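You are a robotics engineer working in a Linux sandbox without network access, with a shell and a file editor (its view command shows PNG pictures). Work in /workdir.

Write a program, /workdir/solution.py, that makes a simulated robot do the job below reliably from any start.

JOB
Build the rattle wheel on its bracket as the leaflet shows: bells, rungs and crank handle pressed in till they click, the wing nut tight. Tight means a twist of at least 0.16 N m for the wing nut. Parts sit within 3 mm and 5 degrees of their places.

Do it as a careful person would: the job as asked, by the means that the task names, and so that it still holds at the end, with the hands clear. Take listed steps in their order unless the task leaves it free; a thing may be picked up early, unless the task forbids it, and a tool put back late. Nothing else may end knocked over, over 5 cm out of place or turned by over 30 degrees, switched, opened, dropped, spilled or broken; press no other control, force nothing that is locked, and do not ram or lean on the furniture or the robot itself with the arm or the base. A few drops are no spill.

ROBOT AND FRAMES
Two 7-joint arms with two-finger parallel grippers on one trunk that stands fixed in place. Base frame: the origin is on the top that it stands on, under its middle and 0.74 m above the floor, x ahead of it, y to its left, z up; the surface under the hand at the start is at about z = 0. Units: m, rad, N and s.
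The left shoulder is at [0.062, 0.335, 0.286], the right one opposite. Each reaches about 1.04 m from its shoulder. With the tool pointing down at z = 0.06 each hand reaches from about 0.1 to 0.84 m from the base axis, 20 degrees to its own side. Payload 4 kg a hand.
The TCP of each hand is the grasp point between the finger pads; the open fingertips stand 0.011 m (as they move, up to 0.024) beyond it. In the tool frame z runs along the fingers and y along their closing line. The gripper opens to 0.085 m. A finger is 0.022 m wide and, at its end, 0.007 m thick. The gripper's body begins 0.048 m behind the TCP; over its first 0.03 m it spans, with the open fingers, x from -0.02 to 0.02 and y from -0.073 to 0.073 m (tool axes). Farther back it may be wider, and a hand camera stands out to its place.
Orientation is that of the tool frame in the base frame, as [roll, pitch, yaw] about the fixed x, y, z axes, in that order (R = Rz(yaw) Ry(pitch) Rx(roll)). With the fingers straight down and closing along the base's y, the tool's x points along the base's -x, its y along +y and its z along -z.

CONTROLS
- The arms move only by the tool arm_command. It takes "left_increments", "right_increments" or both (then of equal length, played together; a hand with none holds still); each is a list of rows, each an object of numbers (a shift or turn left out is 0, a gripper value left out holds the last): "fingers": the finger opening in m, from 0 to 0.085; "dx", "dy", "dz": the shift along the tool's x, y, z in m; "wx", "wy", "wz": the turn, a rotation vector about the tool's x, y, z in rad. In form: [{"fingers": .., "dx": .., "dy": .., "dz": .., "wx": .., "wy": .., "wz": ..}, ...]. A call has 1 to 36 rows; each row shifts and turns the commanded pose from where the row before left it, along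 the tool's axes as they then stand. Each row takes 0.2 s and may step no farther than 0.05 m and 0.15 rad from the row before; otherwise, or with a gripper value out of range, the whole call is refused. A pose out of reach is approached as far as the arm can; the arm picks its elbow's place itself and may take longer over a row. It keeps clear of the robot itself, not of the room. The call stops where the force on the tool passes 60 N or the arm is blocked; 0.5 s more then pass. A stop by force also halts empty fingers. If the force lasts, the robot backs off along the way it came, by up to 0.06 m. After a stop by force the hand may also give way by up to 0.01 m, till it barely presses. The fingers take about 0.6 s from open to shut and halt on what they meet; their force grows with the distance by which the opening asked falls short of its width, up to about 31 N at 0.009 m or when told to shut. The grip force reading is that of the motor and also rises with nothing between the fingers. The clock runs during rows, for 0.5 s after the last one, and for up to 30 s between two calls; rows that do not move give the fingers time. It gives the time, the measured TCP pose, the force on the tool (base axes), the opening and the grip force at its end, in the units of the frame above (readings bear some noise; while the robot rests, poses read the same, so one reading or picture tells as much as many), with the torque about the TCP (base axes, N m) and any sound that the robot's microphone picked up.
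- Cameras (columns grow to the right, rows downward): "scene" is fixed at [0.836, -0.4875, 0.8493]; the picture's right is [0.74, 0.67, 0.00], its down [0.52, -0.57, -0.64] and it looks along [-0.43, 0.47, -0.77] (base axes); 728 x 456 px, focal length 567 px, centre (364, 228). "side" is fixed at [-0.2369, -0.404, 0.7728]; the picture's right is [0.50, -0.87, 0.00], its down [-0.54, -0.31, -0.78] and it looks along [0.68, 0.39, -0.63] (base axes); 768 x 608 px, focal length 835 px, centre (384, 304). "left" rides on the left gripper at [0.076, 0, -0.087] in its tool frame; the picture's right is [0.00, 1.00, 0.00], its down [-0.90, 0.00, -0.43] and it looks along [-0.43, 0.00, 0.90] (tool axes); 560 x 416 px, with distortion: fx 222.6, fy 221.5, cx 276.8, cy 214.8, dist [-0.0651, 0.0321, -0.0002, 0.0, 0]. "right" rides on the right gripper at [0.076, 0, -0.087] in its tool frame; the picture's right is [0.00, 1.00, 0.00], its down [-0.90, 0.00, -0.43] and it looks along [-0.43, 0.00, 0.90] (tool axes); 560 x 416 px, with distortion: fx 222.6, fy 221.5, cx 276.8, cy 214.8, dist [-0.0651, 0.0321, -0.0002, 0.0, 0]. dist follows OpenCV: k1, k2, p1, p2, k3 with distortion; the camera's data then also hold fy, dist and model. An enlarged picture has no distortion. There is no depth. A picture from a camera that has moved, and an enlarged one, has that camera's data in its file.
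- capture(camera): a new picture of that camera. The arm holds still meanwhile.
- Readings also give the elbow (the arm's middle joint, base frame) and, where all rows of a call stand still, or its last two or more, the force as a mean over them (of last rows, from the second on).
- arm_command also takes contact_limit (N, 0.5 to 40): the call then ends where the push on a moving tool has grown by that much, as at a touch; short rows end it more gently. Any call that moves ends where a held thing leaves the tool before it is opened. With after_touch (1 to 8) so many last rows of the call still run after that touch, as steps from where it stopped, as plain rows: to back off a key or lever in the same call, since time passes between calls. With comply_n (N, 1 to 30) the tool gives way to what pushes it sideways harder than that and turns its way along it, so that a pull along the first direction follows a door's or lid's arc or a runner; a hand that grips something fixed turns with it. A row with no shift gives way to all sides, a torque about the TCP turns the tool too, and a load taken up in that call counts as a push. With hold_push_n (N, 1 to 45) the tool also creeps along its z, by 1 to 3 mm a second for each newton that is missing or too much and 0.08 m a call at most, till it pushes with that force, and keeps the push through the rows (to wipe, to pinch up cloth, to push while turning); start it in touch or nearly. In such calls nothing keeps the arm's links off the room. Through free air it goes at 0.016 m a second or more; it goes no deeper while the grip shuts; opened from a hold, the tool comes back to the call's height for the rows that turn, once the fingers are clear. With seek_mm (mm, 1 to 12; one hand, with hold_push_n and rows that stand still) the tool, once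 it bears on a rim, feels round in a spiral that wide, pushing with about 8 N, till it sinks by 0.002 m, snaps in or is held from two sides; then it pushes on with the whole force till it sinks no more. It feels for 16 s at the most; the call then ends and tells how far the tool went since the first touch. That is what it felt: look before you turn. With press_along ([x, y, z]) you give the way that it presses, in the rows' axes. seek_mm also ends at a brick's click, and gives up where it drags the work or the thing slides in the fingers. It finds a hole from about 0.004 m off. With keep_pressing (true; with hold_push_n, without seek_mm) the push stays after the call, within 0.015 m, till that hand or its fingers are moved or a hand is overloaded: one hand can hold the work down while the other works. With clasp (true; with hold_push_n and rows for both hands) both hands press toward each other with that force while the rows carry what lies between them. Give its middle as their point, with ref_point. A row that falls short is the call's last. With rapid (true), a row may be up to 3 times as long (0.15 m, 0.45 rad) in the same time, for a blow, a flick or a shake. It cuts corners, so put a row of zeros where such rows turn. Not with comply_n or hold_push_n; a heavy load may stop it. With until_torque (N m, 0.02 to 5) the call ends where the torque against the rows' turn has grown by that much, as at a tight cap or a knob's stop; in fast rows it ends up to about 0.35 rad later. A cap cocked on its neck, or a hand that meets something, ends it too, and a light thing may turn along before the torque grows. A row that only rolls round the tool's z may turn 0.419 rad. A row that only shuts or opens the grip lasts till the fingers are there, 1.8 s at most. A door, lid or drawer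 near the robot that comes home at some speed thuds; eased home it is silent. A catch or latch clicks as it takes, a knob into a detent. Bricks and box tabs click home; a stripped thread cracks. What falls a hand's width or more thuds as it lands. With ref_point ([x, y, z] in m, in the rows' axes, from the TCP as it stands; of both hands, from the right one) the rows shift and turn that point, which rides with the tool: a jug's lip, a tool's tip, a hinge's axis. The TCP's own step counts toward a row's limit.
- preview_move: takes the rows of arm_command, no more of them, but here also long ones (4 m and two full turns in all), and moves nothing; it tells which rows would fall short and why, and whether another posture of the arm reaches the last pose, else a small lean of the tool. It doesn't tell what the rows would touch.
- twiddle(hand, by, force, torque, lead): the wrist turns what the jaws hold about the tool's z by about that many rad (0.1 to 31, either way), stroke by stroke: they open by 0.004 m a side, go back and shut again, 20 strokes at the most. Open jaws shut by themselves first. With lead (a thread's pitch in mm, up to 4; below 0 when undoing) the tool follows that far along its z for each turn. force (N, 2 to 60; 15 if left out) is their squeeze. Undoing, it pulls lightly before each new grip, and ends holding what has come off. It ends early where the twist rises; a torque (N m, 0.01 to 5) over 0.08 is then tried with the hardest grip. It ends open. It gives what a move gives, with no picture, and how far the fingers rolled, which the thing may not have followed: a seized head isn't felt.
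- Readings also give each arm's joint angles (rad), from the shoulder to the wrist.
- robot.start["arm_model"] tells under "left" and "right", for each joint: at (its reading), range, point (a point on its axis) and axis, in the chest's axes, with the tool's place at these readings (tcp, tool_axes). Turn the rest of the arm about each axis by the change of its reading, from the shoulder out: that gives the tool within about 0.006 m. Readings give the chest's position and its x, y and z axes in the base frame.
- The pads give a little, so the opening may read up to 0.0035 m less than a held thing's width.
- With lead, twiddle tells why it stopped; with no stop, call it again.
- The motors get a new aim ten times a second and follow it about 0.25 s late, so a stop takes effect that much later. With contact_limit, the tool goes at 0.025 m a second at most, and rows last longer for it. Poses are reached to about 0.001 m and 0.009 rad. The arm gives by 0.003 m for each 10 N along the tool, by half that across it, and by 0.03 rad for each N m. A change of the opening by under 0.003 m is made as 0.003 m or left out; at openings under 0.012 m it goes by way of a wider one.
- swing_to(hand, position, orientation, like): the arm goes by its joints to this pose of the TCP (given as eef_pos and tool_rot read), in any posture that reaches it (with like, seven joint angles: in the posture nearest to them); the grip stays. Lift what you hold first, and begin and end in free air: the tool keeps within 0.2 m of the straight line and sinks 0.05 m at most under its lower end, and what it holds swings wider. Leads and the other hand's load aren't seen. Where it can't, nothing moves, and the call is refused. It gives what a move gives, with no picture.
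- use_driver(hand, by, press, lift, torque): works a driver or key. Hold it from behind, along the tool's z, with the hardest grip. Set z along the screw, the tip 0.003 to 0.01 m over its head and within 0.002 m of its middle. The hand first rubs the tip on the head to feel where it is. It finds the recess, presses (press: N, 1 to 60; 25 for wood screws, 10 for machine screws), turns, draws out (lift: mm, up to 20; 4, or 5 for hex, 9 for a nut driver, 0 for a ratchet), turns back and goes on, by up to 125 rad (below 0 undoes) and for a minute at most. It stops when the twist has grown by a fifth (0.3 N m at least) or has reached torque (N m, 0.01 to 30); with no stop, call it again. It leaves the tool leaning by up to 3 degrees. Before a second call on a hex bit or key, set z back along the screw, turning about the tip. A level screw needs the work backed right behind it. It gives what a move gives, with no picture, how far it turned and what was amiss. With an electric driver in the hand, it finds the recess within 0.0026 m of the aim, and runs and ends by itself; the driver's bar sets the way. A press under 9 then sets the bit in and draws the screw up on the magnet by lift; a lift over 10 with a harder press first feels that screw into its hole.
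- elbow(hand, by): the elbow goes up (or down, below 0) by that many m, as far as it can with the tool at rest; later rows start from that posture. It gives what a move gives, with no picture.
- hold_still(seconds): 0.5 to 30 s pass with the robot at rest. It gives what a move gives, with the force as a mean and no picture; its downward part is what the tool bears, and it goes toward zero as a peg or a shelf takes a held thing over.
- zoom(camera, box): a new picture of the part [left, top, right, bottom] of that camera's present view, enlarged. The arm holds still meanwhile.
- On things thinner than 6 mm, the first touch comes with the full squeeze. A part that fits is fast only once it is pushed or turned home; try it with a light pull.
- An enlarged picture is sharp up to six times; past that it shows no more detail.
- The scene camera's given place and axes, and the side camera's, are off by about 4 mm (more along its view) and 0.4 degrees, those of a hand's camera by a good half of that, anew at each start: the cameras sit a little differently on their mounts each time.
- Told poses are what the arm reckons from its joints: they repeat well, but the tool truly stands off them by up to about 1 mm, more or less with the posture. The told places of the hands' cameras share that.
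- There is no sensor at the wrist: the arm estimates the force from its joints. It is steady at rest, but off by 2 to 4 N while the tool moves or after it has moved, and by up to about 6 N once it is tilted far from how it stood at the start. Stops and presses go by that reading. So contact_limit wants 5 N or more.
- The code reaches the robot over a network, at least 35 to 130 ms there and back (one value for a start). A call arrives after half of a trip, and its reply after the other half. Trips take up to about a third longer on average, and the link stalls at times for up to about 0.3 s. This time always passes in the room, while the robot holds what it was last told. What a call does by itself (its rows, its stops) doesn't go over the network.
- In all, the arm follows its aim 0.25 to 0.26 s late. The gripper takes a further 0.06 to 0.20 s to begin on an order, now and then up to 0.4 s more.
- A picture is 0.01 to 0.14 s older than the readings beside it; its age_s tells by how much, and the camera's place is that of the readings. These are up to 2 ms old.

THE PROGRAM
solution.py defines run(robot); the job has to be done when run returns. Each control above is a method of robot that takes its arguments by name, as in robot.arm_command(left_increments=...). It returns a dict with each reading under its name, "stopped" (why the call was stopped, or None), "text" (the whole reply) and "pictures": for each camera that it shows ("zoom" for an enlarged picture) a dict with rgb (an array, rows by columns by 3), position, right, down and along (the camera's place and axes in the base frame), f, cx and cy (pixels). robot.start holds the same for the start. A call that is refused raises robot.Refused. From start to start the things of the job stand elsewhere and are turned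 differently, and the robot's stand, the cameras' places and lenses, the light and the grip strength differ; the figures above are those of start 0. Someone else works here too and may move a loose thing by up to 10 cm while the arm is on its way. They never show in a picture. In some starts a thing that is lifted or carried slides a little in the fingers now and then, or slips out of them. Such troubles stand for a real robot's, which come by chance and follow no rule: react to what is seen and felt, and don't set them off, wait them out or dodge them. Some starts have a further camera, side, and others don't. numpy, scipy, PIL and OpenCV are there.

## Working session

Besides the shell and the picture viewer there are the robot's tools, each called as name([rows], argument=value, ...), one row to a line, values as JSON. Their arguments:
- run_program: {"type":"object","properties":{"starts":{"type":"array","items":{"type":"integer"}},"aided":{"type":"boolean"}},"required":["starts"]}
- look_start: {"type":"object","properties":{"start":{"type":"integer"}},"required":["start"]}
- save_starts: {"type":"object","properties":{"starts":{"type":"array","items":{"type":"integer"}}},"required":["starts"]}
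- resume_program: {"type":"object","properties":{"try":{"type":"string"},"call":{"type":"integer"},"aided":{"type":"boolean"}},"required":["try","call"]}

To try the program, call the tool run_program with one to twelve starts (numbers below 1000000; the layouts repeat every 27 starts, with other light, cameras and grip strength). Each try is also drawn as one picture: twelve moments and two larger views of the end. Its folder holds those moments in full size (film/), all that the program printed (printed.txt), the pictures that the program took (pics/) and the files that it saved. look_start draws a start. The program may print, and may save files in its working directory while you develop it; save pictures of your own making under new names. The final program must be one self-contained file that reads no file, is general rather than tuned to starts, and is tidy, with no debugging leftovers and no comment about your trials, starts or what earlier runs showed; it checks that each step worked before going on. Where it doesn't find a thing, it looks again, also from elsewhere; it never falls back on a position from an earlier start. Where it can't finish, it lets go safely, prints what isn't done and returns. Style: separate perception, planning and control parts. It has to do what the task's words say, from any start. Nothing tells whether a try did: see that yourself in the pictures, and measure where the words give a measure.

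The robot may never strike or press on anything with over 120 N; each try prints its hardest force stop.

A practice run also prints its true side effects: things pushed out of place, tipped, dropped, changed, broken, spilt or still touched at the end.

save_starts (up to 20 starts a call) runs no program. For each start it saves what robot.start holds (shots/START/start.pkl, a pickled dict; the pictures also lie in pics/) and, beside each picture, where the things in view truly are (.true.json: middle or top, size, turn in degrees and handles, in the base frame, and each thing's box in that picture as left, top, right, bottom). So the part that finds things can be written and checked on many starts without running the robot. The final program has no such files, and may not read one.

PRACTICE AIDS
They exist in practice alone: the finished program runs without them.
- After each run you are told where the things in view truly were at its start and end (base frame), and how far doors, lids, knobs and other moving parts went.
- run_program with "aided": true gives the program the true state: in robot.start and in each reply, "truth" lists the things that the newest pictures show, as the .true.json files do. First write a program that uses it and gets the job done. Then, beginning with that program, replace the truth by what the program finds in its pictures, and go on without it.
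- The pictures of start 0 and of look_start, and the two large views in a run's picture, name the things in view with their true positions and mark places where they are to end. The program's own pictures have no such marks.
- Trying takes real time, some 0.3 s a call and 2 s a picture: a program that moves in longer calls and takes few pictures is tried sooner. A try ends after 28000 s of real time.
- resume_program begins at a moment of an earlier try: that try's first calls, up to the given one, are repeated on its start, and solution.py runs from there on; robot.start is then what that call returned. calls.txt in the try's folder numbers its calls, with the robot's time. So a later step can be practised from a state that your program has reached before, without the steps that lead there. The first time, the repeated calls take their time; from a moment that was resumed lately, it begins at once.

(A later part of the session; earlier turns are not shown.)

```bash
cd /workdir; cat src/50_planning.py
```

```text
# ======================================================================================
# Planning: how to hold each part, and the ways between
# ======================================================================================

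Grip = namedtuple('Grip', 'width floor')  # floor: how far over the part's underside the fingers end
GRIPS = {SPACER: Grip(20, 4), HUB: Grip(26, 36), BELL: Grip(20, 11), RUNG: Grip(12, 44),
         COVER: Grip(28, 12.5), WASHER: Grip(24, 1.3), NUT: Grip(17.6, 2.5), CRANK: Grip(19, 14)}
# Where else a fallen part can be held: (height on its axis, width there).
HOLDS = {SPACER: [(7, 20)], WASHER: [(3, 24)], NUT: [(13, 37)], BELL: [(BALL, 20), (4, 12)], CRANK: [(21.5, 19), (5, 15)],
         RUNG: [(height, 12) for height in (43, 55, 32, 21, 9)], HUB: [], COVER: []}
PAD_SPOTS = [(0, 8), (6, 5), (-6, 5), (0, 4.5), (7, 3), (-7, 3)]  # from the pads' middle line and from their end
ROOM_TO_CLOSE = 12  # the jaws come open by this much more than the part's width
LOOK_BACK = 45  # a part is looked at from this far before its grasp
LONGEST_REACH, SHORTEST_REACH = 722, 262
WIDEST_ROLL = 150 * DEG
FIRST_TURN = -60 * DEG  # starts the wing nut on its thread
FORK_GAP, FORK_OPEN, FORK_PLAY = 21, 48, 30 * DEG  # the fingers as a fork that drives the nut by its wings
FORK_SWING = 105 * DEG  # a stroke runs from this roll to its opposite
HEADINGS = np.arange(0, 360, 15) * DEG
TILTS = np.array([0, 10, -10, 20, 30, 40, 50, 60]) * DEG
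FIXTURES = (TABLE + stack((60, 0, 130), (35, 130, 900))
            + stack((50, 0, 350)).moved(shift(62, 335)) + stack((50, 0, 350)).moved(shift(62, -335)))

Transfer = namedtuple('Transfer', 'cost arm grasp width goal')  # grasp: the tool's pose in the part's frame


def pointing(heading, tilt=0.0):
    """The tool turned fingers down, its camera toward the heading, its fingers swung that way by the tilt."""
    return about('z', heading) @ about('y', -tilt) @ about('x', np.pi)


def heading_of(tool):
    return bearing(tool[:2, 1]) + np.pi / 2


def grasp_on(grip, heading, tilt):
    """The tool's pose in a part's frame. A tilted hand takes the part near the low corner of its pads."""
    aside = np.clip(tilt / (15 * DEG), -1, 1) * 5
    rise = (11 - abs(aside)) * abs(np.sin(tilt))
    return shift(z=grip.floor + rise) @ pointing(heading, tilt) @ shift(aside, 0, -fingertip(grip.width))


def wrist_of(tool):
    return apply(tool, (0, 0, -WRIST_BEHIND_TCP))


def roll_of(arm, tool):
    """About how far the last joint stands from its middle, where the camera faces away from the shoulder."""
    return wrap(heading_of(tool) - bearing(wrist_of(tool) - arm.shoulder))


def elbow_of(arm, wrist):
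    """Where the elbow is if it stands straight over the line from the shoulder to the wrist."""
    ahead = unit(wrist - arm.shoulder)
    length = np.clip(np.linalg.norm(wrist - arm.shoulder), 110, UPPER_ARM + FOREARM)
    along = (length ** 2 + UPPER_ARM ** 2 - FOREARM ** 2) / (2 * length)
    up = unit((0, 0, 1) - ahead * ahead[2])
    return arm.shoulder + along * ahead + np.sqrt(max(UPPER_ARM ** 2 - along ** 2, 0)) * up


def posture(arm, tool):
    """The joint angles for a tool pose, with the elbow up."""
    wrist = wrist_of(tool)
    elbow, azimuth = elbow_of(arm, wrist), bearing(wrist - arm.shoulder)
    upper, fore = (np.arctan2(link[0], link[2])
                   for link in apply(about('z', -azimuth), [elbow - arm.shoulder, wrist - elbow]))
    hand = about('y', -fore) @ about('z', -azimuth) @ tool
    return np.array([azimuth, upper, 0.0, wrap(fore - upper), -bearing(hand[:2, 2]), lean_of(hand),
                     np.arctan2(hand[2, 1], hand[2, 0])])


def forearm_cloud(arm, tool):
    """Points under and beside the forearm."""
    wrist = wrist_of(tool)
    side = unit(np.cross((0, 0, 1), wrist - arm.shoulder))
    line = np.linspace(wrist, elbow_of(arm, wrist), 12)
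    return np.vstack([line - (0, 0, 50), line + 42 * side - (0, 0, 30), line - 42 * side - (0, 0, 30)])


def strain(arm, tool):
    """The cost of a pose to the arm; infinite out of reach."""
    reach = np.linalg.norm(wrist_of(tool) - arm.shoulder)
    if not SHORTEST_REACH < reach < LONGEST_REACH:
        return np.inf
    swivel, bend, roll = np.abs(posture(arm, tool)[4:])
    roll = max(roll, abs(roll_of(arm, tool)))
    if roll > WIDEST_ROLL or swivel > 1.7 or not 0.35 < bend < 2.0:
        return np.inf
    return (max(0, reach - 685) / 30) ** 2 + max(0, 310 - reach) / 30 + 0.5 * (roll / WIDEST_ROLL) ** 4


def crowding(arm, tool, gap, obstacles):
    """The cost of the hand's nearness to things; infinite where it would touch."""
    cloud = np.vstack([apply(tool, hand_cloud(round(gap))), forearm_cloud(arm, tool)])
    distances = (obstacles + FIXTURES).gaps(cloud).min(1)
    return np.inf if distances.min() < 0.8 else float((2 * np.maximum(0, 1 - distances / 12) ** 3
                                                       + 0.1 * (1 - distances / 30)).sum())


def pose_cost(arm, tools, gap, obstacles, passed=()):
    """The cost of standing at each of the tool poses, and of reaching the passed ones."""
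    cost = max(strain(arm, tool) for tool in list(tools) + list(passed))
    if np.isfinite(cost):
        cost += max(crowding(arm, tool, gap, obstacles) for tool in tools)
    return cost


def pick_cost(arm, part, tool, gap, obstacles):
    """The cost of coming in along the tool to take a part, and of lifting it."""
    way_in = [tool, tool @ shift(z=-LOOK_BACK / 2), tool @ shift(z=-LOOK_BACK)]
    lifted = shift(z=70 if part.shape.radius < 30 else 30) @ tool
    mishaps = sum(np.linalg.norm(untwist(inverse(tool) @ other) / [25, 25, 25, 0.4, 0.4, 0.4]) < 1 for other in part.failed)
    return pose_cost(arm, way_in, gap, obstacles, [lifted]) + 3 * mishaps


def tilt_cost(tilt):
    return abs(tilt) / (14 * DEG) + 0.2 * (tilt < 0)


def plan_transfer(world, arms, part, goals, free_yaw, entry):
    """The cheapest way to take a part to one of the goal poses, coming down on it from the height `entry`.

    The first arm is preferred. With free_yaw the part may end turned any way about the vertical.
    The wing nut is taken with its wings between the fingers, and so that it can be given its first turn.
    """
    grip, obstacles = GRIPS[part.shape], world.obstacles(part)
    gap = grip.width + ROOM_TO_CLOSE
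    headings = np.array([0, np.pi]) if part.shape is NUT else HEADINGS
    best = None
    for arm_index, arm in enumerate(arms):
        for tilt in TILTS:
            base = tilt_cost(tilt) + 6 * arm_index
            if best and base > best.cost:
                continue

            @functools.lru_cache(maxsize=None)
            def place_cost(goal_index, heading):
                goal = goals[goal_index]
                tool = goal @ grasp_on(grip, heading * DEG, tilt)
                passed = [shift(z=entry - goal[2, 3]) @ tool]
                if part.shape is NUT:
                    passed.append(goal @ grasp_on(grip, heading * DEG + FIRST_TURN, tilt))
                return pose_cost(arm, [tool], gap, obstacles, passed)

            for heading in headings:
                grasp = grasp_on(grip, heading, tilt)
                tool = part.pose @ grasp
                cost = base + pick_cost(arm, part, tool, gap, obstacles)
                if not np.isfinite(cost) or best and cost > best.cost:
                    continue
                for index in range(len(goals)):
                    for spin in HEADINGS if free_yaw else (0.0,):
                        goal = goals[index] @ about('z', spin)
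                        rolls = [roll_of(arm, pose) for pose in (arm.pose, tool, goal @ grasp)]
                        total = (cost + place_cost(index, round((heading + spin) / DEG) % 360)
                                 + 0.08 * np.abs(np.diff(rolls)).sum())
                        if np.isfinite(total) and (best is None or total < best.cost):
                            best = Transfer(total, arm, grasp, grip.width, goal)
    return best


def way_out(part, tool, gap, obstacles):
    """The level pull that frees a taken part from what hangs over it, so that it can be lifted; or None."""
    cloud = np.vstack([apply(part.pose, part.shape.solids.surface(4)), apply(tool, fingers(gap).surface(8))])
    allowed = np.minimum(obstacles.gaps(cloud).min(1) - 0.7, 1.0)
    for pull in [np.zeros(3)] + [on_circle(radius, angle)[:3, 3] for radius in (10, 20, 35, 55) for angle in HEADINGS[::2]]:
        steps = [pull * share + (0, 0, 1) for share in (1, 0.7, 0.35)] + [pull + (0, 0, z) for z in range(6, 80, 9)]
        if all((obstacles.gaps(cloud + step, 3).min(1) > allowed).all() for step in steps):
            return pull
    return None


def any_grasps(part):
    """All ways to hold a part that lies anyhow: (cost, turn, hold, width), the grasp being turn @ hold.

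    The turn leaves the part's shape as it is; the hold closes along the turned part's y.
    """
    shape = part.shape
    holds = [(0.0, grasp_on(GRIPS[shape], 0, tilt), GRIPS[shape].width) for tilt in TILTS]
    for (rank, (height, width)), (aside, depth) in itertools.product(enumerate(HOLDS[shape]), PAD_SPOTS):
        holds += [(0.3 * rank + (8 - depth) / 5,
                   shift(z=height) @ pointing(0, tilt) @ shift(aside, 0, depth - fingertip(width)), width)
                  for tilt in np.r_[-140:-20:15, 35:150:10] * DEG]
    for flip in [np.eye(4)] + [end_over_end(shape)] * (shape in TWO_ENDED):
        downhill = bearing(-(part.pose @ flip)[2, :2])
        for heading in downhill + HEADINGS:
            for cost, hold, width in holds:
                across_wings = width > 30
                if shape is not NUT or abs(wrap(heading - np.pi / 2 * across_wings, np.pi)) < 0.13 + 0.3 * across_wings:
                    yield cost, flip @ about('z', heading), hold, width


def plan_set_down(world, arm, part, hold, width, spots, standing):
    """The cheapest (cost, pose) for a held part on one of the clear spots, standing or lying handily."""
    shape, obstacles = part.shape, world.obstacles(part)
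    attitude = about('y', 0 if standing else np.sign(hold[0, 2]) * LYING.get(shape, np.pi / 2))
    attitude = shift(z=-apply(attitude, shape.solids.surface(2.0))[:, 2].min()) @ attitude
    attitude = shift(*-middle_of(shape, attitude) * (1, 1, 0)) @ attitude
    next_hold = shift(z=shape.height * 0.6) @ pointing(0, np.sign(hold[0, 2]) * 55 * DEG) @ shift(z=-20)
    next_hold = next_hold @ about('z', np.pi * (hold[0, 2] < 0))
    options = []
    for spot, heading in itertools.product(spots, HEADINGS):
        goal = upright(*spot[:3, 3], heading) @ attitude
        tools = [goal @ hold] + [goal @ next_hold] * (not standing)
        ease = sum(strain(arm, tool) + 0.3 * abs(roll_of(arm, tool)) for tool in tools)
        options.append((ease + (spot[2, 3] > 10) + apart(spot, part.pose) / 400, goal, tools))
    best = (np.inf, None)
    for cost, goal, tools in sorted(options, key=lambda option: option[0]):
        if cost >= best[0]:
            break
        if obstacles.gaps(apply(shift(z=10) @ goal, shape.cloud)).min() > 7:
            cost += pose_cost(arm, tools + [tools[0] @ shift(z=-30)], width + ROOM_TO_CLOSE, obstacles)
            best = min(best, (cost, goal), key=lambda option: option[0])
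    return best


def plan_rescue(world, arms, part, spots):
    """How to take a part that lies anyhow, and where to set it down: standing if that can be done."""
    obstacles, placings = world.obstacles(part), {}
    picks = []
    for cost, turn, hold, width in any_grasps(part):
        tool = part.pose @ turn @ hold
        tips = apply(tool, [(x, y * (width / 2 + 14), fingertip(width)) for x in (-11, 11) for y in (-1, 1)])
        if tool[2, 2] < -0.45 and abs(tool[2, 1]) < 0.6 and tips[:, 2].min() > 0.6:
            standing = hold[2, 2] < -0.4 and hold[0, 2] > -0.6
            cost += 2 * abs(tool[2, 1]) + 2 * (1 + tool[2, 2]) + (2 * (1 + hold[2, 2]) if standing else 7)
            picks += [(cost + 6 * index + strain(arm, tool), arm, turn, hold, width, standing)
                      for index, arm in enumerate(arms)]
    best = Transfer(np.inf, None, None, 0, None)
    for cost, arm, turn, hold, width, standing in sorted(picks, key=lambda pick: pick[0]):
        if cost >= best.cost - 1:
            break
        tool = part.pose @ turn @ hold
        cost += pick_cost(arm, part, tool, width + ROOM_TO_CLOSE, obstacles) - strain(arm, tool)
        if cost >= best.cost - 1:
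            continue
        key = (arm.side, hold.tobytes())
        if key not in placings:
            placings[key] = plan_set_down(world, arm, part, hold, width, spots, standing)
        placing, goal = placings[key]
        if cost + placing < best.cost and way_out(part, tool, width, obstacles) is not None:
            best = Transfer(cost + placing, arm, turn @ hold, width, goal @ inverse(turn))
    return best if best.arm else None


def plan_stance(world, arm, pose, grip, gap, subject=None, back=0.0, rolls=None):
    """The cheapest tool pose for a grip on something upright at a pose, drawn back along the tool."""
    obstacles, outward = world.obstacles(subject), bearing(pose[:3, 3] - arm.shoulder)
    best, best_cost = None, np.inf
    for tilt in TILTS:
        if tilt_cost(tilt) > best_cost:
            continue
        for heading in outward + (HEADINGS if rolls is None else np.array(rolls)):
            tool = shift(*pose[:3, 3]) @ grasp_on(grip, heading, tilt) @ shift(z=-back)
            cost = tilt_cost(tilt) + pose_cost(arm, [tool], gap, obstacles, [shift(z=25) @ tool])
            cost += 0.15 * abs(roll_of(arm, tool) - roll_of(arm, arm.pose))
            if cost < best_cost:
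                best, best_cost = tool, cost
    return best


def plan_stroke(world, arm, handle, grip, angle):
    """A grasp on a handle of the wheel, and how much of the angle the hand can turn the wheel by."""
    wheel, gap, step = world.one(HUB), grip.width + ROOM_TO_CLOSE, np.sign(angle) * HEADINGS[1]
    centre, needed = shift(*wheel.pose[:3, 3]), int(np.ceil(angle / step))
    riders = sum((thing.shape.hull.moved(thing.pose) for thing in world.things
                  if thing.rides_on(wheel) and thing is not handle), Solids())
    fixed = world.obstacles(wheel)
    best = (np.inf, None, 0.0)
    for tilt, heading in itertools.product(TILTS[:6], HEADINGS):
        tool = shift(*handle.pose[:3, 3]) @ grasp_on(grip, heading, tilt)
        tools = [centre @ about('z', k * step) @ inverse(centre) @ tool for k in range(needed + 1)]
        strains = [max(strain(arm, each), strain(arm, shift(z=30) @ each)) for each in tools]
        count = int(np.argmax(np.isinf(strains + [np.inf]))) - 1
        if count > 0:
            turned = min(count * abs(step), abs(angle))
            cost = tilt_cost(tilt) + max(strains[:count + 1]) + 3 * (np.ceil(abs(angle) / turned - 1e-6) - 1)
            if cost < best[0]:
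                cost += crowding(arm, tool, gap, riders)
                cost += max(crowding(arm, each, gap, fixed) for each in tools[:count + 1])
                best = min(best, (cost, tool, np.sign(angle) * turned), key=lambda option: option[0])
    return best[1:]


def plan_fork(world, arm, nut_thing, seat):
    """The tool pose in the middle of a stroke that rolls the fingers around the wing nut."""
    outward, obstacles = bearing(seat[:3, 3] - arm.shoulder), world.obstacles(nut_thing)
    best, best_cost = None, np.inf
    for lean in np.array([0, 3, 5, 7, 10, 13, 16, 20]) * DEG:
        tool = shift(*seat[:3, 3] + (0, 0, 11)) @ pointing(outward, lean) @ shift(z=6 - fingertip(FORK_GAP))
        rolled = [tool @ about('z', roll) for roll in np.linspace(-FORK_SWING, FORK_SWING, 7)]
        cost = lean / (5 * DEG) + pose_cost(arm, rolled, FORK_OPEN, obstacles, [shift(z=20) @ tool])
        if cost < best_cost:
            best, best_cost = tool, cost
    return best


def plan_overview(world, arm):
    """A tool pose from which the camera overlooks the holder, the axle and the way between them."""
    ends = np.array([world.one(shape).pose[:3, 3] for shape in (HOLDER, AXLE)])
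    middle, across, obstacles = ends.mean(0), bearing(ends[1] - ends[0]) + np.pi / 2, world.obstacles()
    best, best_cost = None, np.inf
    for heading in across + np.array([0, 20, -20, 180, 160, 200]) * DEG:
        for tilt in np.array([12, 25, 0, 38, -12]) * DEG:
            for distance in (340, 300, 260):
                tool = shift(*middle) @ pointing(heading, tilt) @ shift(0, 0, 87 - 0.97 * distance)
                tool = tool @ shift(x=0.22 * distance - 76)
                cost = (abs(tilt - 12 * DEG) / (15 * DEG) + (340 - distance) / 50 + abs(np.sin(heading - across))
                        + 0.5 * abs(roll_of(arm, tool)) + strain(arm, tool))
                if cost < best_cost and crowding(arm, tool, 85, obstacles) < 0.5:
                    best, best_cost = tool, cost
    return best


def plan_views(world, arm, point):
    """Up to three tool poses from which the camera sees a point, from well-spread directions."""
    obstacles, screens = world.obstacles(), world.screens()
    around = point + 8 * unit(np.array(list(itertools.product((-1, 0, 1), (-1, 0, 1), (0, 1)))))
    options = []
    for heading, tilt in itertools.product(HEADINGS[::2], np.array([-22, -8, 15, 32, 48, 62]) * DEG):
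        for distance in (210, 280):
            tool = shift(*point) @ pointing(heading, tilt) @ shift(0.27 * distance - 76, 0, 87 - 0.96 * distance)
            cost, eye = strain(arm, tool), (tool @ CAMERA_MOUNT)[:3, 3]
            if np.isfinite(cost) and crowding(arm, tool, 85, obstacles) < 0.5:
                options.append((cost + abs(tilt - 15 * DEG) + 0.3 * abs(roll_of(arm, tool))
                                + 6 * screens.hide(eye, around).mean(), tool, unit(eye - point)))
                break
    chosen = []
    while len(chosen) < min(3, len(options)):
        chosen.append(min(options, key=lambda option: option[0] + sum(
            5 * max(0.0, 1 - np.linalg.norm(option[2] - other[2]) / 0.8) ** 2 for other in chosen)))
    return sorted((option[1] for option in chosen), key=lambda tool: roll_of(arm, tool))


class HeightMap:
    """How high things stand at and near each spot of the table."""
    CELL, CORNER, MARGIN = 3.0, np.array([-300.0, -1200.0]), 12.0

    def __init__(self, things):
        self.heights = np.zeros((600, 800), np.float32)
        for thing in things:
            points = apply(thing.pose, thing.shape.cloud)
            np.maximum.at(self.heights, self.cells(points), points[:, 2])
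        size = 2 * int(self.MARGIN / self.CELL) + 1
        self.heights = cv2.dilate(self.heights, cv2.getStructuringElement(cv2.MORPH_ELLIPSE, (size, size)))

    def cells(self, points):
        index = np.round((points[:, :2] - self.CORNER) / self.CELL).astype(int)
        return tuple(np.clip(index, 0, np.array(self.heights.shape) - 1).T)

    def lift_needed(self, points):
        return max(0.0, float((self.heights[self.cells(points)] + self.MARGIN - points[:, 2]).max()))


def between(start, goal, turn, share):
    """A pose part way from one to the other, the heading turning by the given angle in all."""
    lean = untwist(inverse(about('z', turn) @ start) @ goal)[3:]
    pose = about('z', turn * share) @ start @ twist(np.r_[0, 0, 0, lean * share])
    pose[:3, 3] = start[:3, 3] + (goal[:3, 3] - start[:3, 3]) * share
    return pose


def plan_way(world, arm, goal, gap, held):
    """Tool poses from where the arm is to over the goal, lifted just enough to pass over everything."""
    start = arm.aim
    turn = roll_of(arm, goal) - roll_of(arm, start) + wrap(
        bearing(wrist_of(goal) - arm.shoulder) - bearing(wrist_of(start) - arm.shoulder))
    lean = np.linalg.norm(untwist(inverse(about('z', turn) @ start) @ goal)[3:])
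    count = int(max(np.linalg.norm(goal[:3, 3] - start[:3, 3]) / 12, (abs(turn) + lean) / 0.07)) + 1
    shares = np.linspace(0, 1, count + 1)
    poses = [between(start, goal, turn, share) for share in shares]
    cloud = np.vstack([hand_cloud(round(gap)), hand_cloud(round(arm.gap))]
                      + ([apply(held.local, held.shape.cloud)] if held else []))
    heights = HeightMap(world.apart_from(held))
    lifts = np.array([heights.lift_needed(np.vstack([apply(pose, cloud), forearm_cloud(arm, pose)])) for pose in poses])
    taut = lifts.copy()
    for i in range(count):
        for j in range(i + 2, count + 1):
            taut[i:j + 1] = np.maximum(taut[i:j + 1], np.linspace(lifts[i], lifts[j], j - i + 1))
    return [shift(z=lift) @ pose for lift, pose in zip(taut, poses)]
```

```bash
cd /workdir; cat src/60_control.py src/70_observer.py
```

```text
# ======================================================================================
# Control: one arm with its gripper and camera
# ======================================================================================

CLICKS = ('snap', 'click')


class Setback(Exception):
    """A step did not work; it can be tried again."""


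class Slipped(Setback):
    """The held part left the fingers."""


class Impasse(Exception):
    """The job cannot go on."""


def zoom_box(pixel, half_height, size):
    """A box of the picture's own proportions about a pixel, moved to lie inside it."""
    size = np.array(size, float)
    half = np.clip(half_height / size[1], 1 / 12, 1 / 2) * size
    middle = np.clip(pixel, half, size - half)
    return [int(round(value)) for value in np.r_[middle - half, middle + half]]


class Arm:
    """Moves one arm by poses. `aim` follows the pose that the arm was last told; `pose` is the measured one."""

    def __init__(self, robot, side, sounds):
        self.robot, self.side, self.sounds = robot, side, sounds
        start = robot.start
        model = start['arm_model'][side]
        self.shoulder = (np.array(start['chest position']) + model['point'][1] @ np.array(start['chest axes'])) * 1000
        self.lens = {key: start['pictures'][side][key] for key in ('f', 'cx', 'cy')}
        self.picture_size = start['pictures'][side]['rgb'].shape[1::-1]
        self.mount, self.calibrated, self.overview = CAMERA_MOUNT, False, None
        self.held, self.aim_is_sure = None, True
        self.read(start)
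        self.aim = self.pose

    def read(self, reply):
        self.pose = shift(*np.array(reply[self.side + '_eef_pos']) * 1000)
        self.pose[:3, :3] = Rotation.from_euler('xyz', reply[self.side + '_tool_rot']).as_matrix()
        self.gap = reply[self.side + '_finger_gap'] * 1000
        self.force = np.array(reply[self.side + '_ft_force'], float)
        self.torque = np.array(reply[self.side + '_torque'], float)
        self.joints = np.array(reply[self.side + '_joint angles'], float)
        self.stopped = reply['stopped']
        self.sounds += [line for line in reply['text'].splitlines() if line.startswith('heard')]

    def heard(self, *words):
        return any(word in sound for sound in self.sounds for word in words)

    def run(self, poses, gap=None, **options):
        """Plays one row for each pose. Returns whether a touch or a twist ended it early."""
        poses = list(poses)
        while poses:
            batch, poses = poses[:36], poses[36:]
            rows = []
            for before, after in zip([self.aim] + batch, batch):
                step = untwist(inverse(before) @ after) * [1e-3, 1e-3, 1e-3, 1, 1, 1]
                rows.append({key: float(value) for key, value in zip(('dx', 'dy', 'dz', 'wx', 'wy', 'wz'), step)
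                             if abs(value) > 1e-7} or {'dz': 0.0})
            if gap is not None:
                rows[0]['fingers'] = min(gap, 85) / 1000
            self.read(self.robot.arm_command(**{self.side + '_increments': rows}, **options))
            self.aim = batch[-1]
            if self.stopped or 'hold_push_n' in options:
                self.aim, self.aim_is_sure = self.pose, False
            if self.held and gap is None and ('left the tool' in (self.stopped or '')
                                              or self.gap < GRIPS[self.held.shape].width / 3):
                raise Slipped(f'the {self.held.shape.name} slipped out of the fingers')
            if self.stopped:
                if options:
                    return True
                raise Setback(f'the {self.side} arm was stopped: {self.stopped}')
        return False

    def line(self, goal, step, start=None):
        """Poses on the straight way to a goal."""
        start = self.aim if start is None else start
        turn = untwist(inverse(start) @ goal)[3:]
        count = int(max(np.linalg.norm(goal[:3, 3] - start[:3, 3]) / step, np.linalg.norm(turn) / 0.1)) + 1
        return [between(start, goal, 0.0, k / count) for k in range(1, count + 1)]

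    def glide(self, poses, gap=None):
        """Runs through free air, and learns from where the arm comes to rest what it is truly told."""
        self.run(list(poses) + [poses[-1]], gap)
        miss = untwist(inverse(self.aim) @ self.pose)
        if np.linalg.norm(miss[:3]) > 12 or np.linalg.norm(miss[3:]) > 0.1:
            self.aim, self.aim_is_sure = self.pose, False
            raise Setback(f'the {self.side} arm did not get where it was sent')
        self.aim = self.aim @ twist(miss * (0.4 if self.aim_is_sure else 1.0))
        self.aim_is_sure = True

    @property
    def askew(self):
        """Whether the elbow has swung so far aside that reaching out would run the shoulder into its stop."""
        return abs(self.joints[2]) > (1.2 if self.joints[1] > 0.1 else 0.6)

    def swing(self, goal):
        """Goes by the joints to a pose in free air, and ends with the elbow up."""
        self.read(self.robot.swing_to(hand=self.side, position=(goal[:3, 3] / 1000).tolist(),
                                      orientation=Rotation.from_matrix(goal[:3, :3]).as_euler('xyz').tolist(),
                                      like=posture(self, goal).tolist()))
        self.aim, self.aim_is_sure = self.pose, False

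    def settle(self, goal):
        """Goes to a nearby pose, and corrects till it stands there."""
        for _ in range(2):
            self.glide(self.line(goal, 15))
            miss = untwist(inverse(goal) @ self.pose)
            if np.linalg.norm((miss[:3] + np.cross(miss[3:], (0, 0, 40)))[:2]) < 0.7:
                break

    def follow(self, way, goal, gap=None):
        """Rises to a way, follows it and comes down on the goal."""
        stride, poses = (30 if self.held else 42), []
        if way[0][2, 3] - self.aim[2, 3] > 1:
            first = shift(z=min(16, way[0][2, 3] - self.aim[2, 3])) @ self.aim
            poses += self.line(first, 8) + self.line(way[0], 22, first) + [way[0]]
        last = poses[-1] if poses else self.aim
        for pose, following in zip(way[1:], way[2:] + [None]):
            step = None if following is None else untwist(inverse(last) @ following)
            if step is None or np.linalg.norm(step[:3]) > stride or np.linalg.norm(step[3:]) > 0.148:
                step = untwist(inverse(last) @ pose)
                fits = np.linalg.norm(step[:3]) <= stride and np.linalg.norm(step[3:]) <= 0.148
                poses += [pose] if fits else self.line(pose, stride, last)
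                last = pose
        if way[-1][2, 3] - goal[2, 3] > 1:
            poses += [way[-1]] + self.line(goal, 20, way[-1])
        self.glide(poses, gap)

    def nudge(self, *offsets, step=8, **options):
        """Shifts the tool by one offset after the other, along the base's axes."""
        poses = [self.aim]
        for offset in offsets:
            poses += self.line(shift(*offset) @ poses[-1], step, poses[-1])
        return self.run(poses[1:], **options)

    def roll(self, angle, step, **options):
        """Turns the tool about its own z."""
        count = int(abs(angle) / step) + 1
        return self.run([self.aim @ about('z', angle * k / count) for k in range(1, count + 1)], **options)

    def swivel(self, point, angle):
        """Turns the tool about the vertical through a point; returns that turn as a pose."""
        turns = [shift(*point) @ about('z', each) @ shift(*-point)
                 for each in np.linspace(0, angle, int(abs(angle) / 0.12) + 2)[1:]]
        self.run([turn @ self.aim for turn in turns + turns[-1:]])
        return turns[-1]

    def press(self, force, travel):
        """Pushes down till it clicks, the force is reached or the tool has sunk by `travel`, and eases off.

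        Under load the arm creeps outward, so it goes in steps and steers back to keep the push straight.
        """
        start, before, unloaded = self.pose[:3, 3], self.aim, self.force
        inward, level = unit((self.shoulder - start) * (1, 1, 0)), np.array([1.0, 1.0, 0.0])
        for _ in range(20):
            if self.heard(*CLICKS) or self.force[2] > force - 1 or start[2] - self.pose[2, 3] > travel:
                break
            drift = (self.pose[:3, 3] - start - 0.1 * (self.force - unloaded)) * level
            step = np.clip((force - self.force[2]) / 2.5, 1.5, 4.0)
            self.nudge(step * (0.16 * inward - (0, 0, 1)) - 0.8 * drift, (0, 0, 0))
        self.run(self.line(shift(z=self.pose[2, 3] - start[2]) @ before, 6))

    def rest(self):
        """Reads the force and the twist at rest."""
        self.read(self.robot.hold_still(seconds=0.5))

    def set_gap(self, gap):
        self.run([self.aim], gap)

    def look(self, point, size):
        """A picture of about `size` mm around a point."""
        camera = self.pose @ self.mount
        local = apply(inverse(camera), point)
        ray = local[:2] / max(local[2], 1.0)
        pixel = ray * (1 - 0.05 * min(ray @ ray, 1.0)) * self.lens['f'] + (self.lens['cx'], self.lens['cy'])
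        box = zoom_box(pixel, self.lens['f'] * size / 2 / max(local[2], 1.0), self.picture_size)
        picture = self.robot.zoom(camera=self.side, box=box)['pictures']['zoom']
        return View(picture, camera, fingers(self.gap).moved(self.pose))


# ======================================================================================
# Looking about: the arms take their cameras where something has to be found or measured
# ======================================================================================

SEATS = {SPACER: 16.0, HUB: 30.0, COVER: 88.0, WASHER: 114.0, NUT: 120.5}  # heights on the axle
THREAD_START = 128.5  # the height at which the wing nut takes the thread
LEVELS = (0, 10, 16, 20, 42, 98)  # the heights of the flat tops that a part may come to lie on
SURE = 0.55  # the support from which a fix is believed
STANDING = (20, 20, 0.3, 0, 0, 0.3)
SMALL_TURNS = np.arange(-3, 3.1, 1.5) * DEG
UNKNOWN_SPIN = np.arange(-30, 30, 3) * DEG


class Observer:
    """Keeps the world up to date. The first of the arms is the working one."""

    def __init__(self, robot):
        self.robot, self.world, self.sounds = robot, World(), []
        self.arms = [Arm(robot, side, self.sounds) for side in ('right', 'left')]
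        self.cameras = [name for name in ('scene', 'side') if name in robot.start['pictures']]
        self.overviews = {}  # the last pictures of the whole work place, by the arm that took them

    @property
    def arm(self):
        return self.arms[0]

    @property
    def axle(self):
        return self.world.one(AXLE).pose

    def on_axle(self, height, yaw=0.0):
        return upright(*apply(self.axle, (0, 0, height)), yaw)

    # ---- getting about

    def travel(self, goal, gap=None):
        arm = self.arm
        if arm.askew and not arm.held:
            self.straighten(arm)
        arm.follow(plan_way(self.world, arm, goal, arm.gap if gap is None else gap, arm.held), goal, gap)

    def straighten(self, arm):
        """Brings the elbow up, high over everything."""
        self.park(arm)
        arm.swing(shift(50) @ arm.aim)

    def park(self, arm):
        side = np.sign(arm.shoulder[1])
        goal = shift(*arm.shoulder[:2] + (270, side * 110), 430) @ pointing(side * -100 * DEG)
        arm.follow(plan_way(self.world, arm, goal, arm.gap, None), goal)

    def take_arm(self, arm):
        """Makes an arm the working one."""
        if arm is not self.arm:
            self.park(self.arm)
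            self.arms.reverse()
        if not arm.calibrated:
            self.calibrate()

    def stand_off(self, pose, height, back, rolls=None):
        """Goes to where the camera has a good view of the spot at a height over a pose."""
        tool = plan_stance(self.world, self.arm, pose, Grip(self.arm.gap, height), self.arm.gap, None, back, rolls)
        if tool is None:
            raise Setback('no place in reach to look from')
        self.travel(tool)

    # ---- the large things

    def fixed_views(self):
        return [View(self.robot.capture(camera=camera)['pictures'][camera]) for camera in self.cameras]

    def survey(self):
        """Finds the large things in the fixed cameras' pictures, and picks the arm that is nearer to them."""
        world, views = self.world, [View(self.robot.start['pictures'][camera]) for camera in self.cameras]
        middle, reach = (520, 0), 850
        for shape in (FULL_HOLDER, BRACKET, HUB, COVER, LEAFLET):
            found = find_on_table(views, shape, middle, reach, world.screens())
            if not found:
                raise Impasse(f'the {shape.name} was not found')
            pose = found[0][1]
            if shape is FULL_HOLDER:
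                holder_thing = world.add(HOLDER, pose)
                for part, seat in HOLDER_SEATS:
                    world.add(part, pose @ seat, holder_thing)
                middle, reach = pose[:2, 3], 330
            else:
                world.add(shape, pose)
            if shape is BRACKET:
                world.add(AXLE, pose)
                middle, reach = pose[:2, 3], 450
        self.arms.sort(key=self.awkwardness)
        self.park(self.arms[1])
        self.calibrate()

    def awkwardness(self, arm):
        ranges = [np.linalg.norm(self.world.one(shape).pose[:2, 3] - arm.shoulder[:2])
                  for shape in (AXLE, AXLE, AXLE, HOLDER, HOLDER, HUB, COVER)]
        return sum(max(0, each - 560) + 3 * max(0, 300 - each) for each in ranges)

    def calibrate(self):
        """Learns how the camera sits on the hand from views of the holder, then measures the axle with it."""
        arm, world = self.arm, self.world
        holder_thing, sightings = world.one(HOLDER), []
        shape, obstacles = world.assembly(holder_thing), world.obstacles()
        sense = np.sign(roll_of(arm, arm.pose)) or 1
        for roll, tilt, back in ((130, 0, 130), (60, -18, 120), (0, 30, 120), (0, 0, 100), (-60, 22, 130),
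                                 (-130, 0, 110)):
            middle = apply(holder_thing.pose, (0, 0, 30))
            inward = unit((arm.shoulder - middle) * (1, 1, 0))
            stance = pointing(bearing(-inward) + sense * roll * DEG, tilt * DEG) @ shift(-15, 0, -back)
            tools = [shift(*middle + inward * nearer) @ stance for nearer in (0, 30, 60, 90)]
            tool = next((tool for tool in tools if pose_cost(arm, [tool], 85, obstacles) < 1.5), None)
            if tool is None:
                continue
            self.travel(tool, 85)
            view, screens = arm.look(middle, 260), world.screens(holder_thing)
            fix = locate(view, shape, holder_thing.pose, 25, SMALL_TURNS, UPRIGHT, screens)
            if fix.support > SURE:
                holder_thing.put(upright(*fix.pose[:2, 3], 0, yaw_of(fix.pose)))
                sightings.append((arm.pose, view.camera, fit([view], shape, fix.pose, ANY_WAY, screens, widths=(5, 3))))
        if len(sightings) < 3:
            raise Impasse('the holder did not show well enough to calibrate the camera')
        arm.mount, pose, _ = calibrate_mount(sightings)
        arm.calibrated = True
        holder_thing.put(upright(*pose[:3, 3], yaw_of(pose)))
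        self.measure_bracket()
        self.measure_axle()

    def fixture_screens(self):
        return sum((thing.shape.solids.moved(thing.pose) for thing in self.world.apart_from(None)
                    if thing.shape not in (BRACKET, AXLE)), Solids())

    def measure_bracket(self):
        world = self.world
        bracket_thing, level = world.one(BRACKET), world.one(HOLDER).pose[2, 3]
        if world.one(HUB).mounted:
            return
        self.stand_off(self.axle, AXLE_TOP, 45)
        view = self.arm.look(apply(self.axle, (0, 0, 50)), 250)
        guesses = [upright(*self.axle[:2, 3], level, yaw_of(bracket_thing.pose) + flip) for flip in (0, np.pi)]
        fix = max((locate(view, BRACKET, guess, 25, SMALL_TURNS, STANDING, self.fixture_screens())
                   for guess in guesses), key=lambda each: each.support)
        if fix.support < SURE:
            raise Impasse('the bracket was not where it seemed to be')
        bracket_thing.put(fix.pose)
        world.one(AXLE).put(fix.pose)

    def measure_axle(self):
        """Finds the axle's tip from two sides."""
        arm, views = self.arm, []
        side = np.sign(roll_of(arm, arm.pose)) or 1
        for sense in (side, -side):
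            self.stand_off(self.axle, AXLE_TOP, 22, np.array([90, 75, 60, 45, 30]) * DEG * sense)
            views.append(arm.look(apply(self.axle, (0, 0, AXLE_TOP - 12)), 45))
        fix = fit(views, AXLE, self.axle, (5, 5, 0.4, 0, 0, 0), self.fixture_screens(), widths=(16, 9, 5, 3))
        if fix.support > CLUTTER:
            self.world.one(AXLE).put(fix.pose)

    def overlook(self):
        """Pictures the whole work place, the hand always in the same pose, and follows what has been moved."""
        arm, world = self.arm, self.world
        if arm.overview is None:
            arm.overview = plan_overview(world, arm)
        self.travel(arm.overview, 85)
        views = self.overviews[arm.side] = [arm.look(apply(arm.pose @ arm.mount, (0, 0, 300)), 1000)] + self.fixed_views()
        for thing, whole in ((world.one(HOLDER), FULL_HOLDER), (world.one(HUB), HUB), (world.one(COVER), COVER)):
            if thing.mounted or thing.astray or lean_of(thing.pose) > DEG or thing.pose[2, 3] > 4:
                continue
            shape, screens = world.assembly(thing), world.screens(thing)
            here = [locate(view, shape, thing.pose, 10, SMALL_TURNS, ON_ITS_LEVEL, screens) for view in views]
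            if max(fix.support * (share_in_sight(view, shape, fix) > 0.3) for view, fix in zip(views, here)) < 0.6:
                found = find_on_table(views, whole, thing.pose[:2, 3], 150, screens)
                if found and found[0][0] > 0.4:
                    thing.put(found[0][1])
        if world.one(HUB).mounted:
            self.see_wheel(world.one(COVER if world.one(COVER).mounted else HUB))
        return views

    # ---- the wheel

    def see_wheel(self, disc_thing):
        """Measures the wheel by one of its discs, from where the hand is; says whether it showed."""
        world, hub = self.world, self.world.one(HUB)
        view = self.arm.look(apply(disc_thing.pose, (0, 0, 15)), 135)
        shape, screens = world.assembly(disc_thing), world.screens(disc_thing)
        guess, fix = self.on_axle(SEATS[disc_thing.shape], yaw_of(disc_thing.pose)), NO_FIX
        for turn in sorted(np.arange(-30, 31, 5) * DEG, key=abs) + list(np.arange(35, 330, 5) * DEG):
            if fix.support < 0.8:
                other = fit([view], shape, guess @ about('z', turn), (1, 1, 2, 0, 0, 0.3), screens)
                fix = other if other.support > fix.support + (0.02 if abs(turn) < 0.55 else 0.05) else fix
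        if fix.support < SURE or abs(fix.pose[2, 3] - guess[2, 3]) > 4:
            return False
        pose = turn_to_riders(view, disc_thing.shape, world.riders(disc_thing), fix.pose, screens)
        hub.put(pose @ inverse(disc_thing.pose) @ hub.pose)
        return True

    def watch_wheel(self, disc_thing):
        if not self.see_wheel(disc_thing):
            raise Setback(f'the {disc_thing.shape.name} does not show in its place')

    def watch_nut(self):
        """Measures the nut's height on the axle and the way its wings point; says whether it showed."""
        part = self.world.one(NUT)
        view, screens = self.arm.look(apply(part.pose, (0, 0, 10)), 60), self.world.screens(part)
        fix = max((fit([view], NUT, self.on_axle(height, yaw), (0.4, 0.4, 3, 0, 0, 0.3), screens, widths=(12, 7, 4, 3))
                   for height in np.linspace(SEATS[NUT], THREAD_START, 3) for yaw in np.arange(0, 180, 15) * DEG),
                  key=lambda each: each.support)
        if fix.support > CLUTTER:
            part.put(fix.pose)
        return fix.support > CLUTTER

    # ---- loose parts

    def spot(self, part):
        """Looks at a loose part from where the hand is, and says whether it is about where it should be."""
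        shape, standing = part.shape, lean_of(part.pose) < DEG
        if shape in PEGS and standing:
            return self.spot_disc(part)
        size = max(30 + 0.6 * shape.height, 2.6 * shape.radius) if standing else 1.4 * shape.height + 2 * shape.radius
        view = self.arm.look(apply(part.pose, (0, 0, shape.height * 0.6)), size)
        yaws = np.arange(-20, 21, 5) * DEG if shape is NUT and standing else (0.0,)
        turns = 0.3 * (shape is NUT) if standing else 0.03
        fix = locate(view, shape, part.pose, 5, yaws, (20, 20, 0, 0, 0, turns), self.world.screens(part))
        if fix.support > CLUTTER:
            if (part.carrier or not standing) and apart(fix.pose, part.pose) < 1.5:
                fix.pose[:3, 3] = (fix.pose[:3, 3] + part.pose[:3, 3]) / 2
            part.put(fix.pose, part.carrier)
        return fix.support > CLUTTER

    def spot_disc(self, part):
        """As spot, for a disc; the hand goes to and fro till the pegs tell how the disc is turned."""
        arm, shape, screens = self.arm, part.shape, self.world.screens(part)
        start = arm.aim
        for aside in (None, (-40, 0, -20), (0, 35, -25), (0, -35, -25)):
            if aside:
                if not np.isfinite(pose_cost(arm, [start @ shift(*aside)], arm.gap, self.world.obstacles())):
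                    continue
                self.travel(start @ shift(*aside))
            view = arm.look(apply(part.pose, (0, 0, 15)), 175)
            fix = locate(view, shape, part.pose, 28, UNKNOWN_SPIN, UPRIGHT, screens)
            if fix.support < 0.7 or not colour_fits(view, shape, fix.pose):
                return False
            pose = turn_to_pegs(view, shape, fix.pose, screens)
            if pose is not None:
                part.put(pose)
                return True
        return False

    def examine(self, shape, point):
        """Looks from several sides for a part that lies anyhow near a point. Returns its fix and the views."""
        views = []
        for tool in plan_views(self.world, self.arm, point):
            self.travel(tool, 85)
            views.append(self.arm.look(point, 110 + 2 * max(shape.radius, 20)))
        if len(views) < 2:
            return NO_FIX, views
        fix = find_part(views, shape, point, 50, self.world.screens())
        return fix if fix.count and colour_fits(views[0], shape, fix.pose) else NO_FIX, views

    def places_to_search(self, part):
        """Points to look for a lost part at: first what the overview suggests, then ever wider around."""
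        world, last_seen = self.world, middle_of(part.shape, part.pose)
        before = self.overviews.get(self.arm.side, [])
        after = self.overlook()
        solids = world.screens()

        def over_top(point):
            return first_hit(np.r_[point[:2], 500], np.array([0, 0, -1.0]), solids)

        likely = leads(before, after, part.shape, last_seen, solids)
        if part.shape in PEGS:
            likely = [middle_of(part.shape, pose) for score, pose
                      in find_on_table(after, part.shape, last_seen[:2], 300, solids)[:1] if score > 0.2] + likely
        known = last_seen if rests(part.shape, part.pose, solids) else over_top(last_seen)
        grid = sorted(itertools.product(range(-3, 4), repeat=2), key=np.linalg.norm)[:29]
        return likely + [known], [over_top(last_seen + (90 * x, 90 * y, 0)) for x, y in grid]

    def search(self, part):
        """Finds a part that is astray."""
        shape, carrier = part.shape, part.carrier
        likely, around = self.places_to_search(part)
        if carrier:
            likely.insert(0, middle_of(shape, part.pose))
        best, visited = (NO_FIX, []), []
        for index, point in enumerate(likely + around):
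            if any(np.linalg.norm(point - other) < 30 for other in visited):
                continue
            if best[0].support > (0.76 if index < len(likely) else SURE) and evidence(best[0]) > 2:
                break
            visited.append(point)
            fix, views = self.examine(shape, point)
            if fix.support > 0.5 and np.linalg.norm(middle_of(shape, fix.pose) - point) > 30:
                fix, views = self.examine(shape, middle_of(shape, fix.pose))
            best = max(best, (fix, views), key=lambda each: evidence(each[0]))
        fix, views = best
        if fix.support < SURE:
            raise Impasse(f'the {shape.name} is lost')
        part.put(come_to_rest(views, shape, fix.pose, self.world.screens(), LEVELS))
        part.astray = False
```

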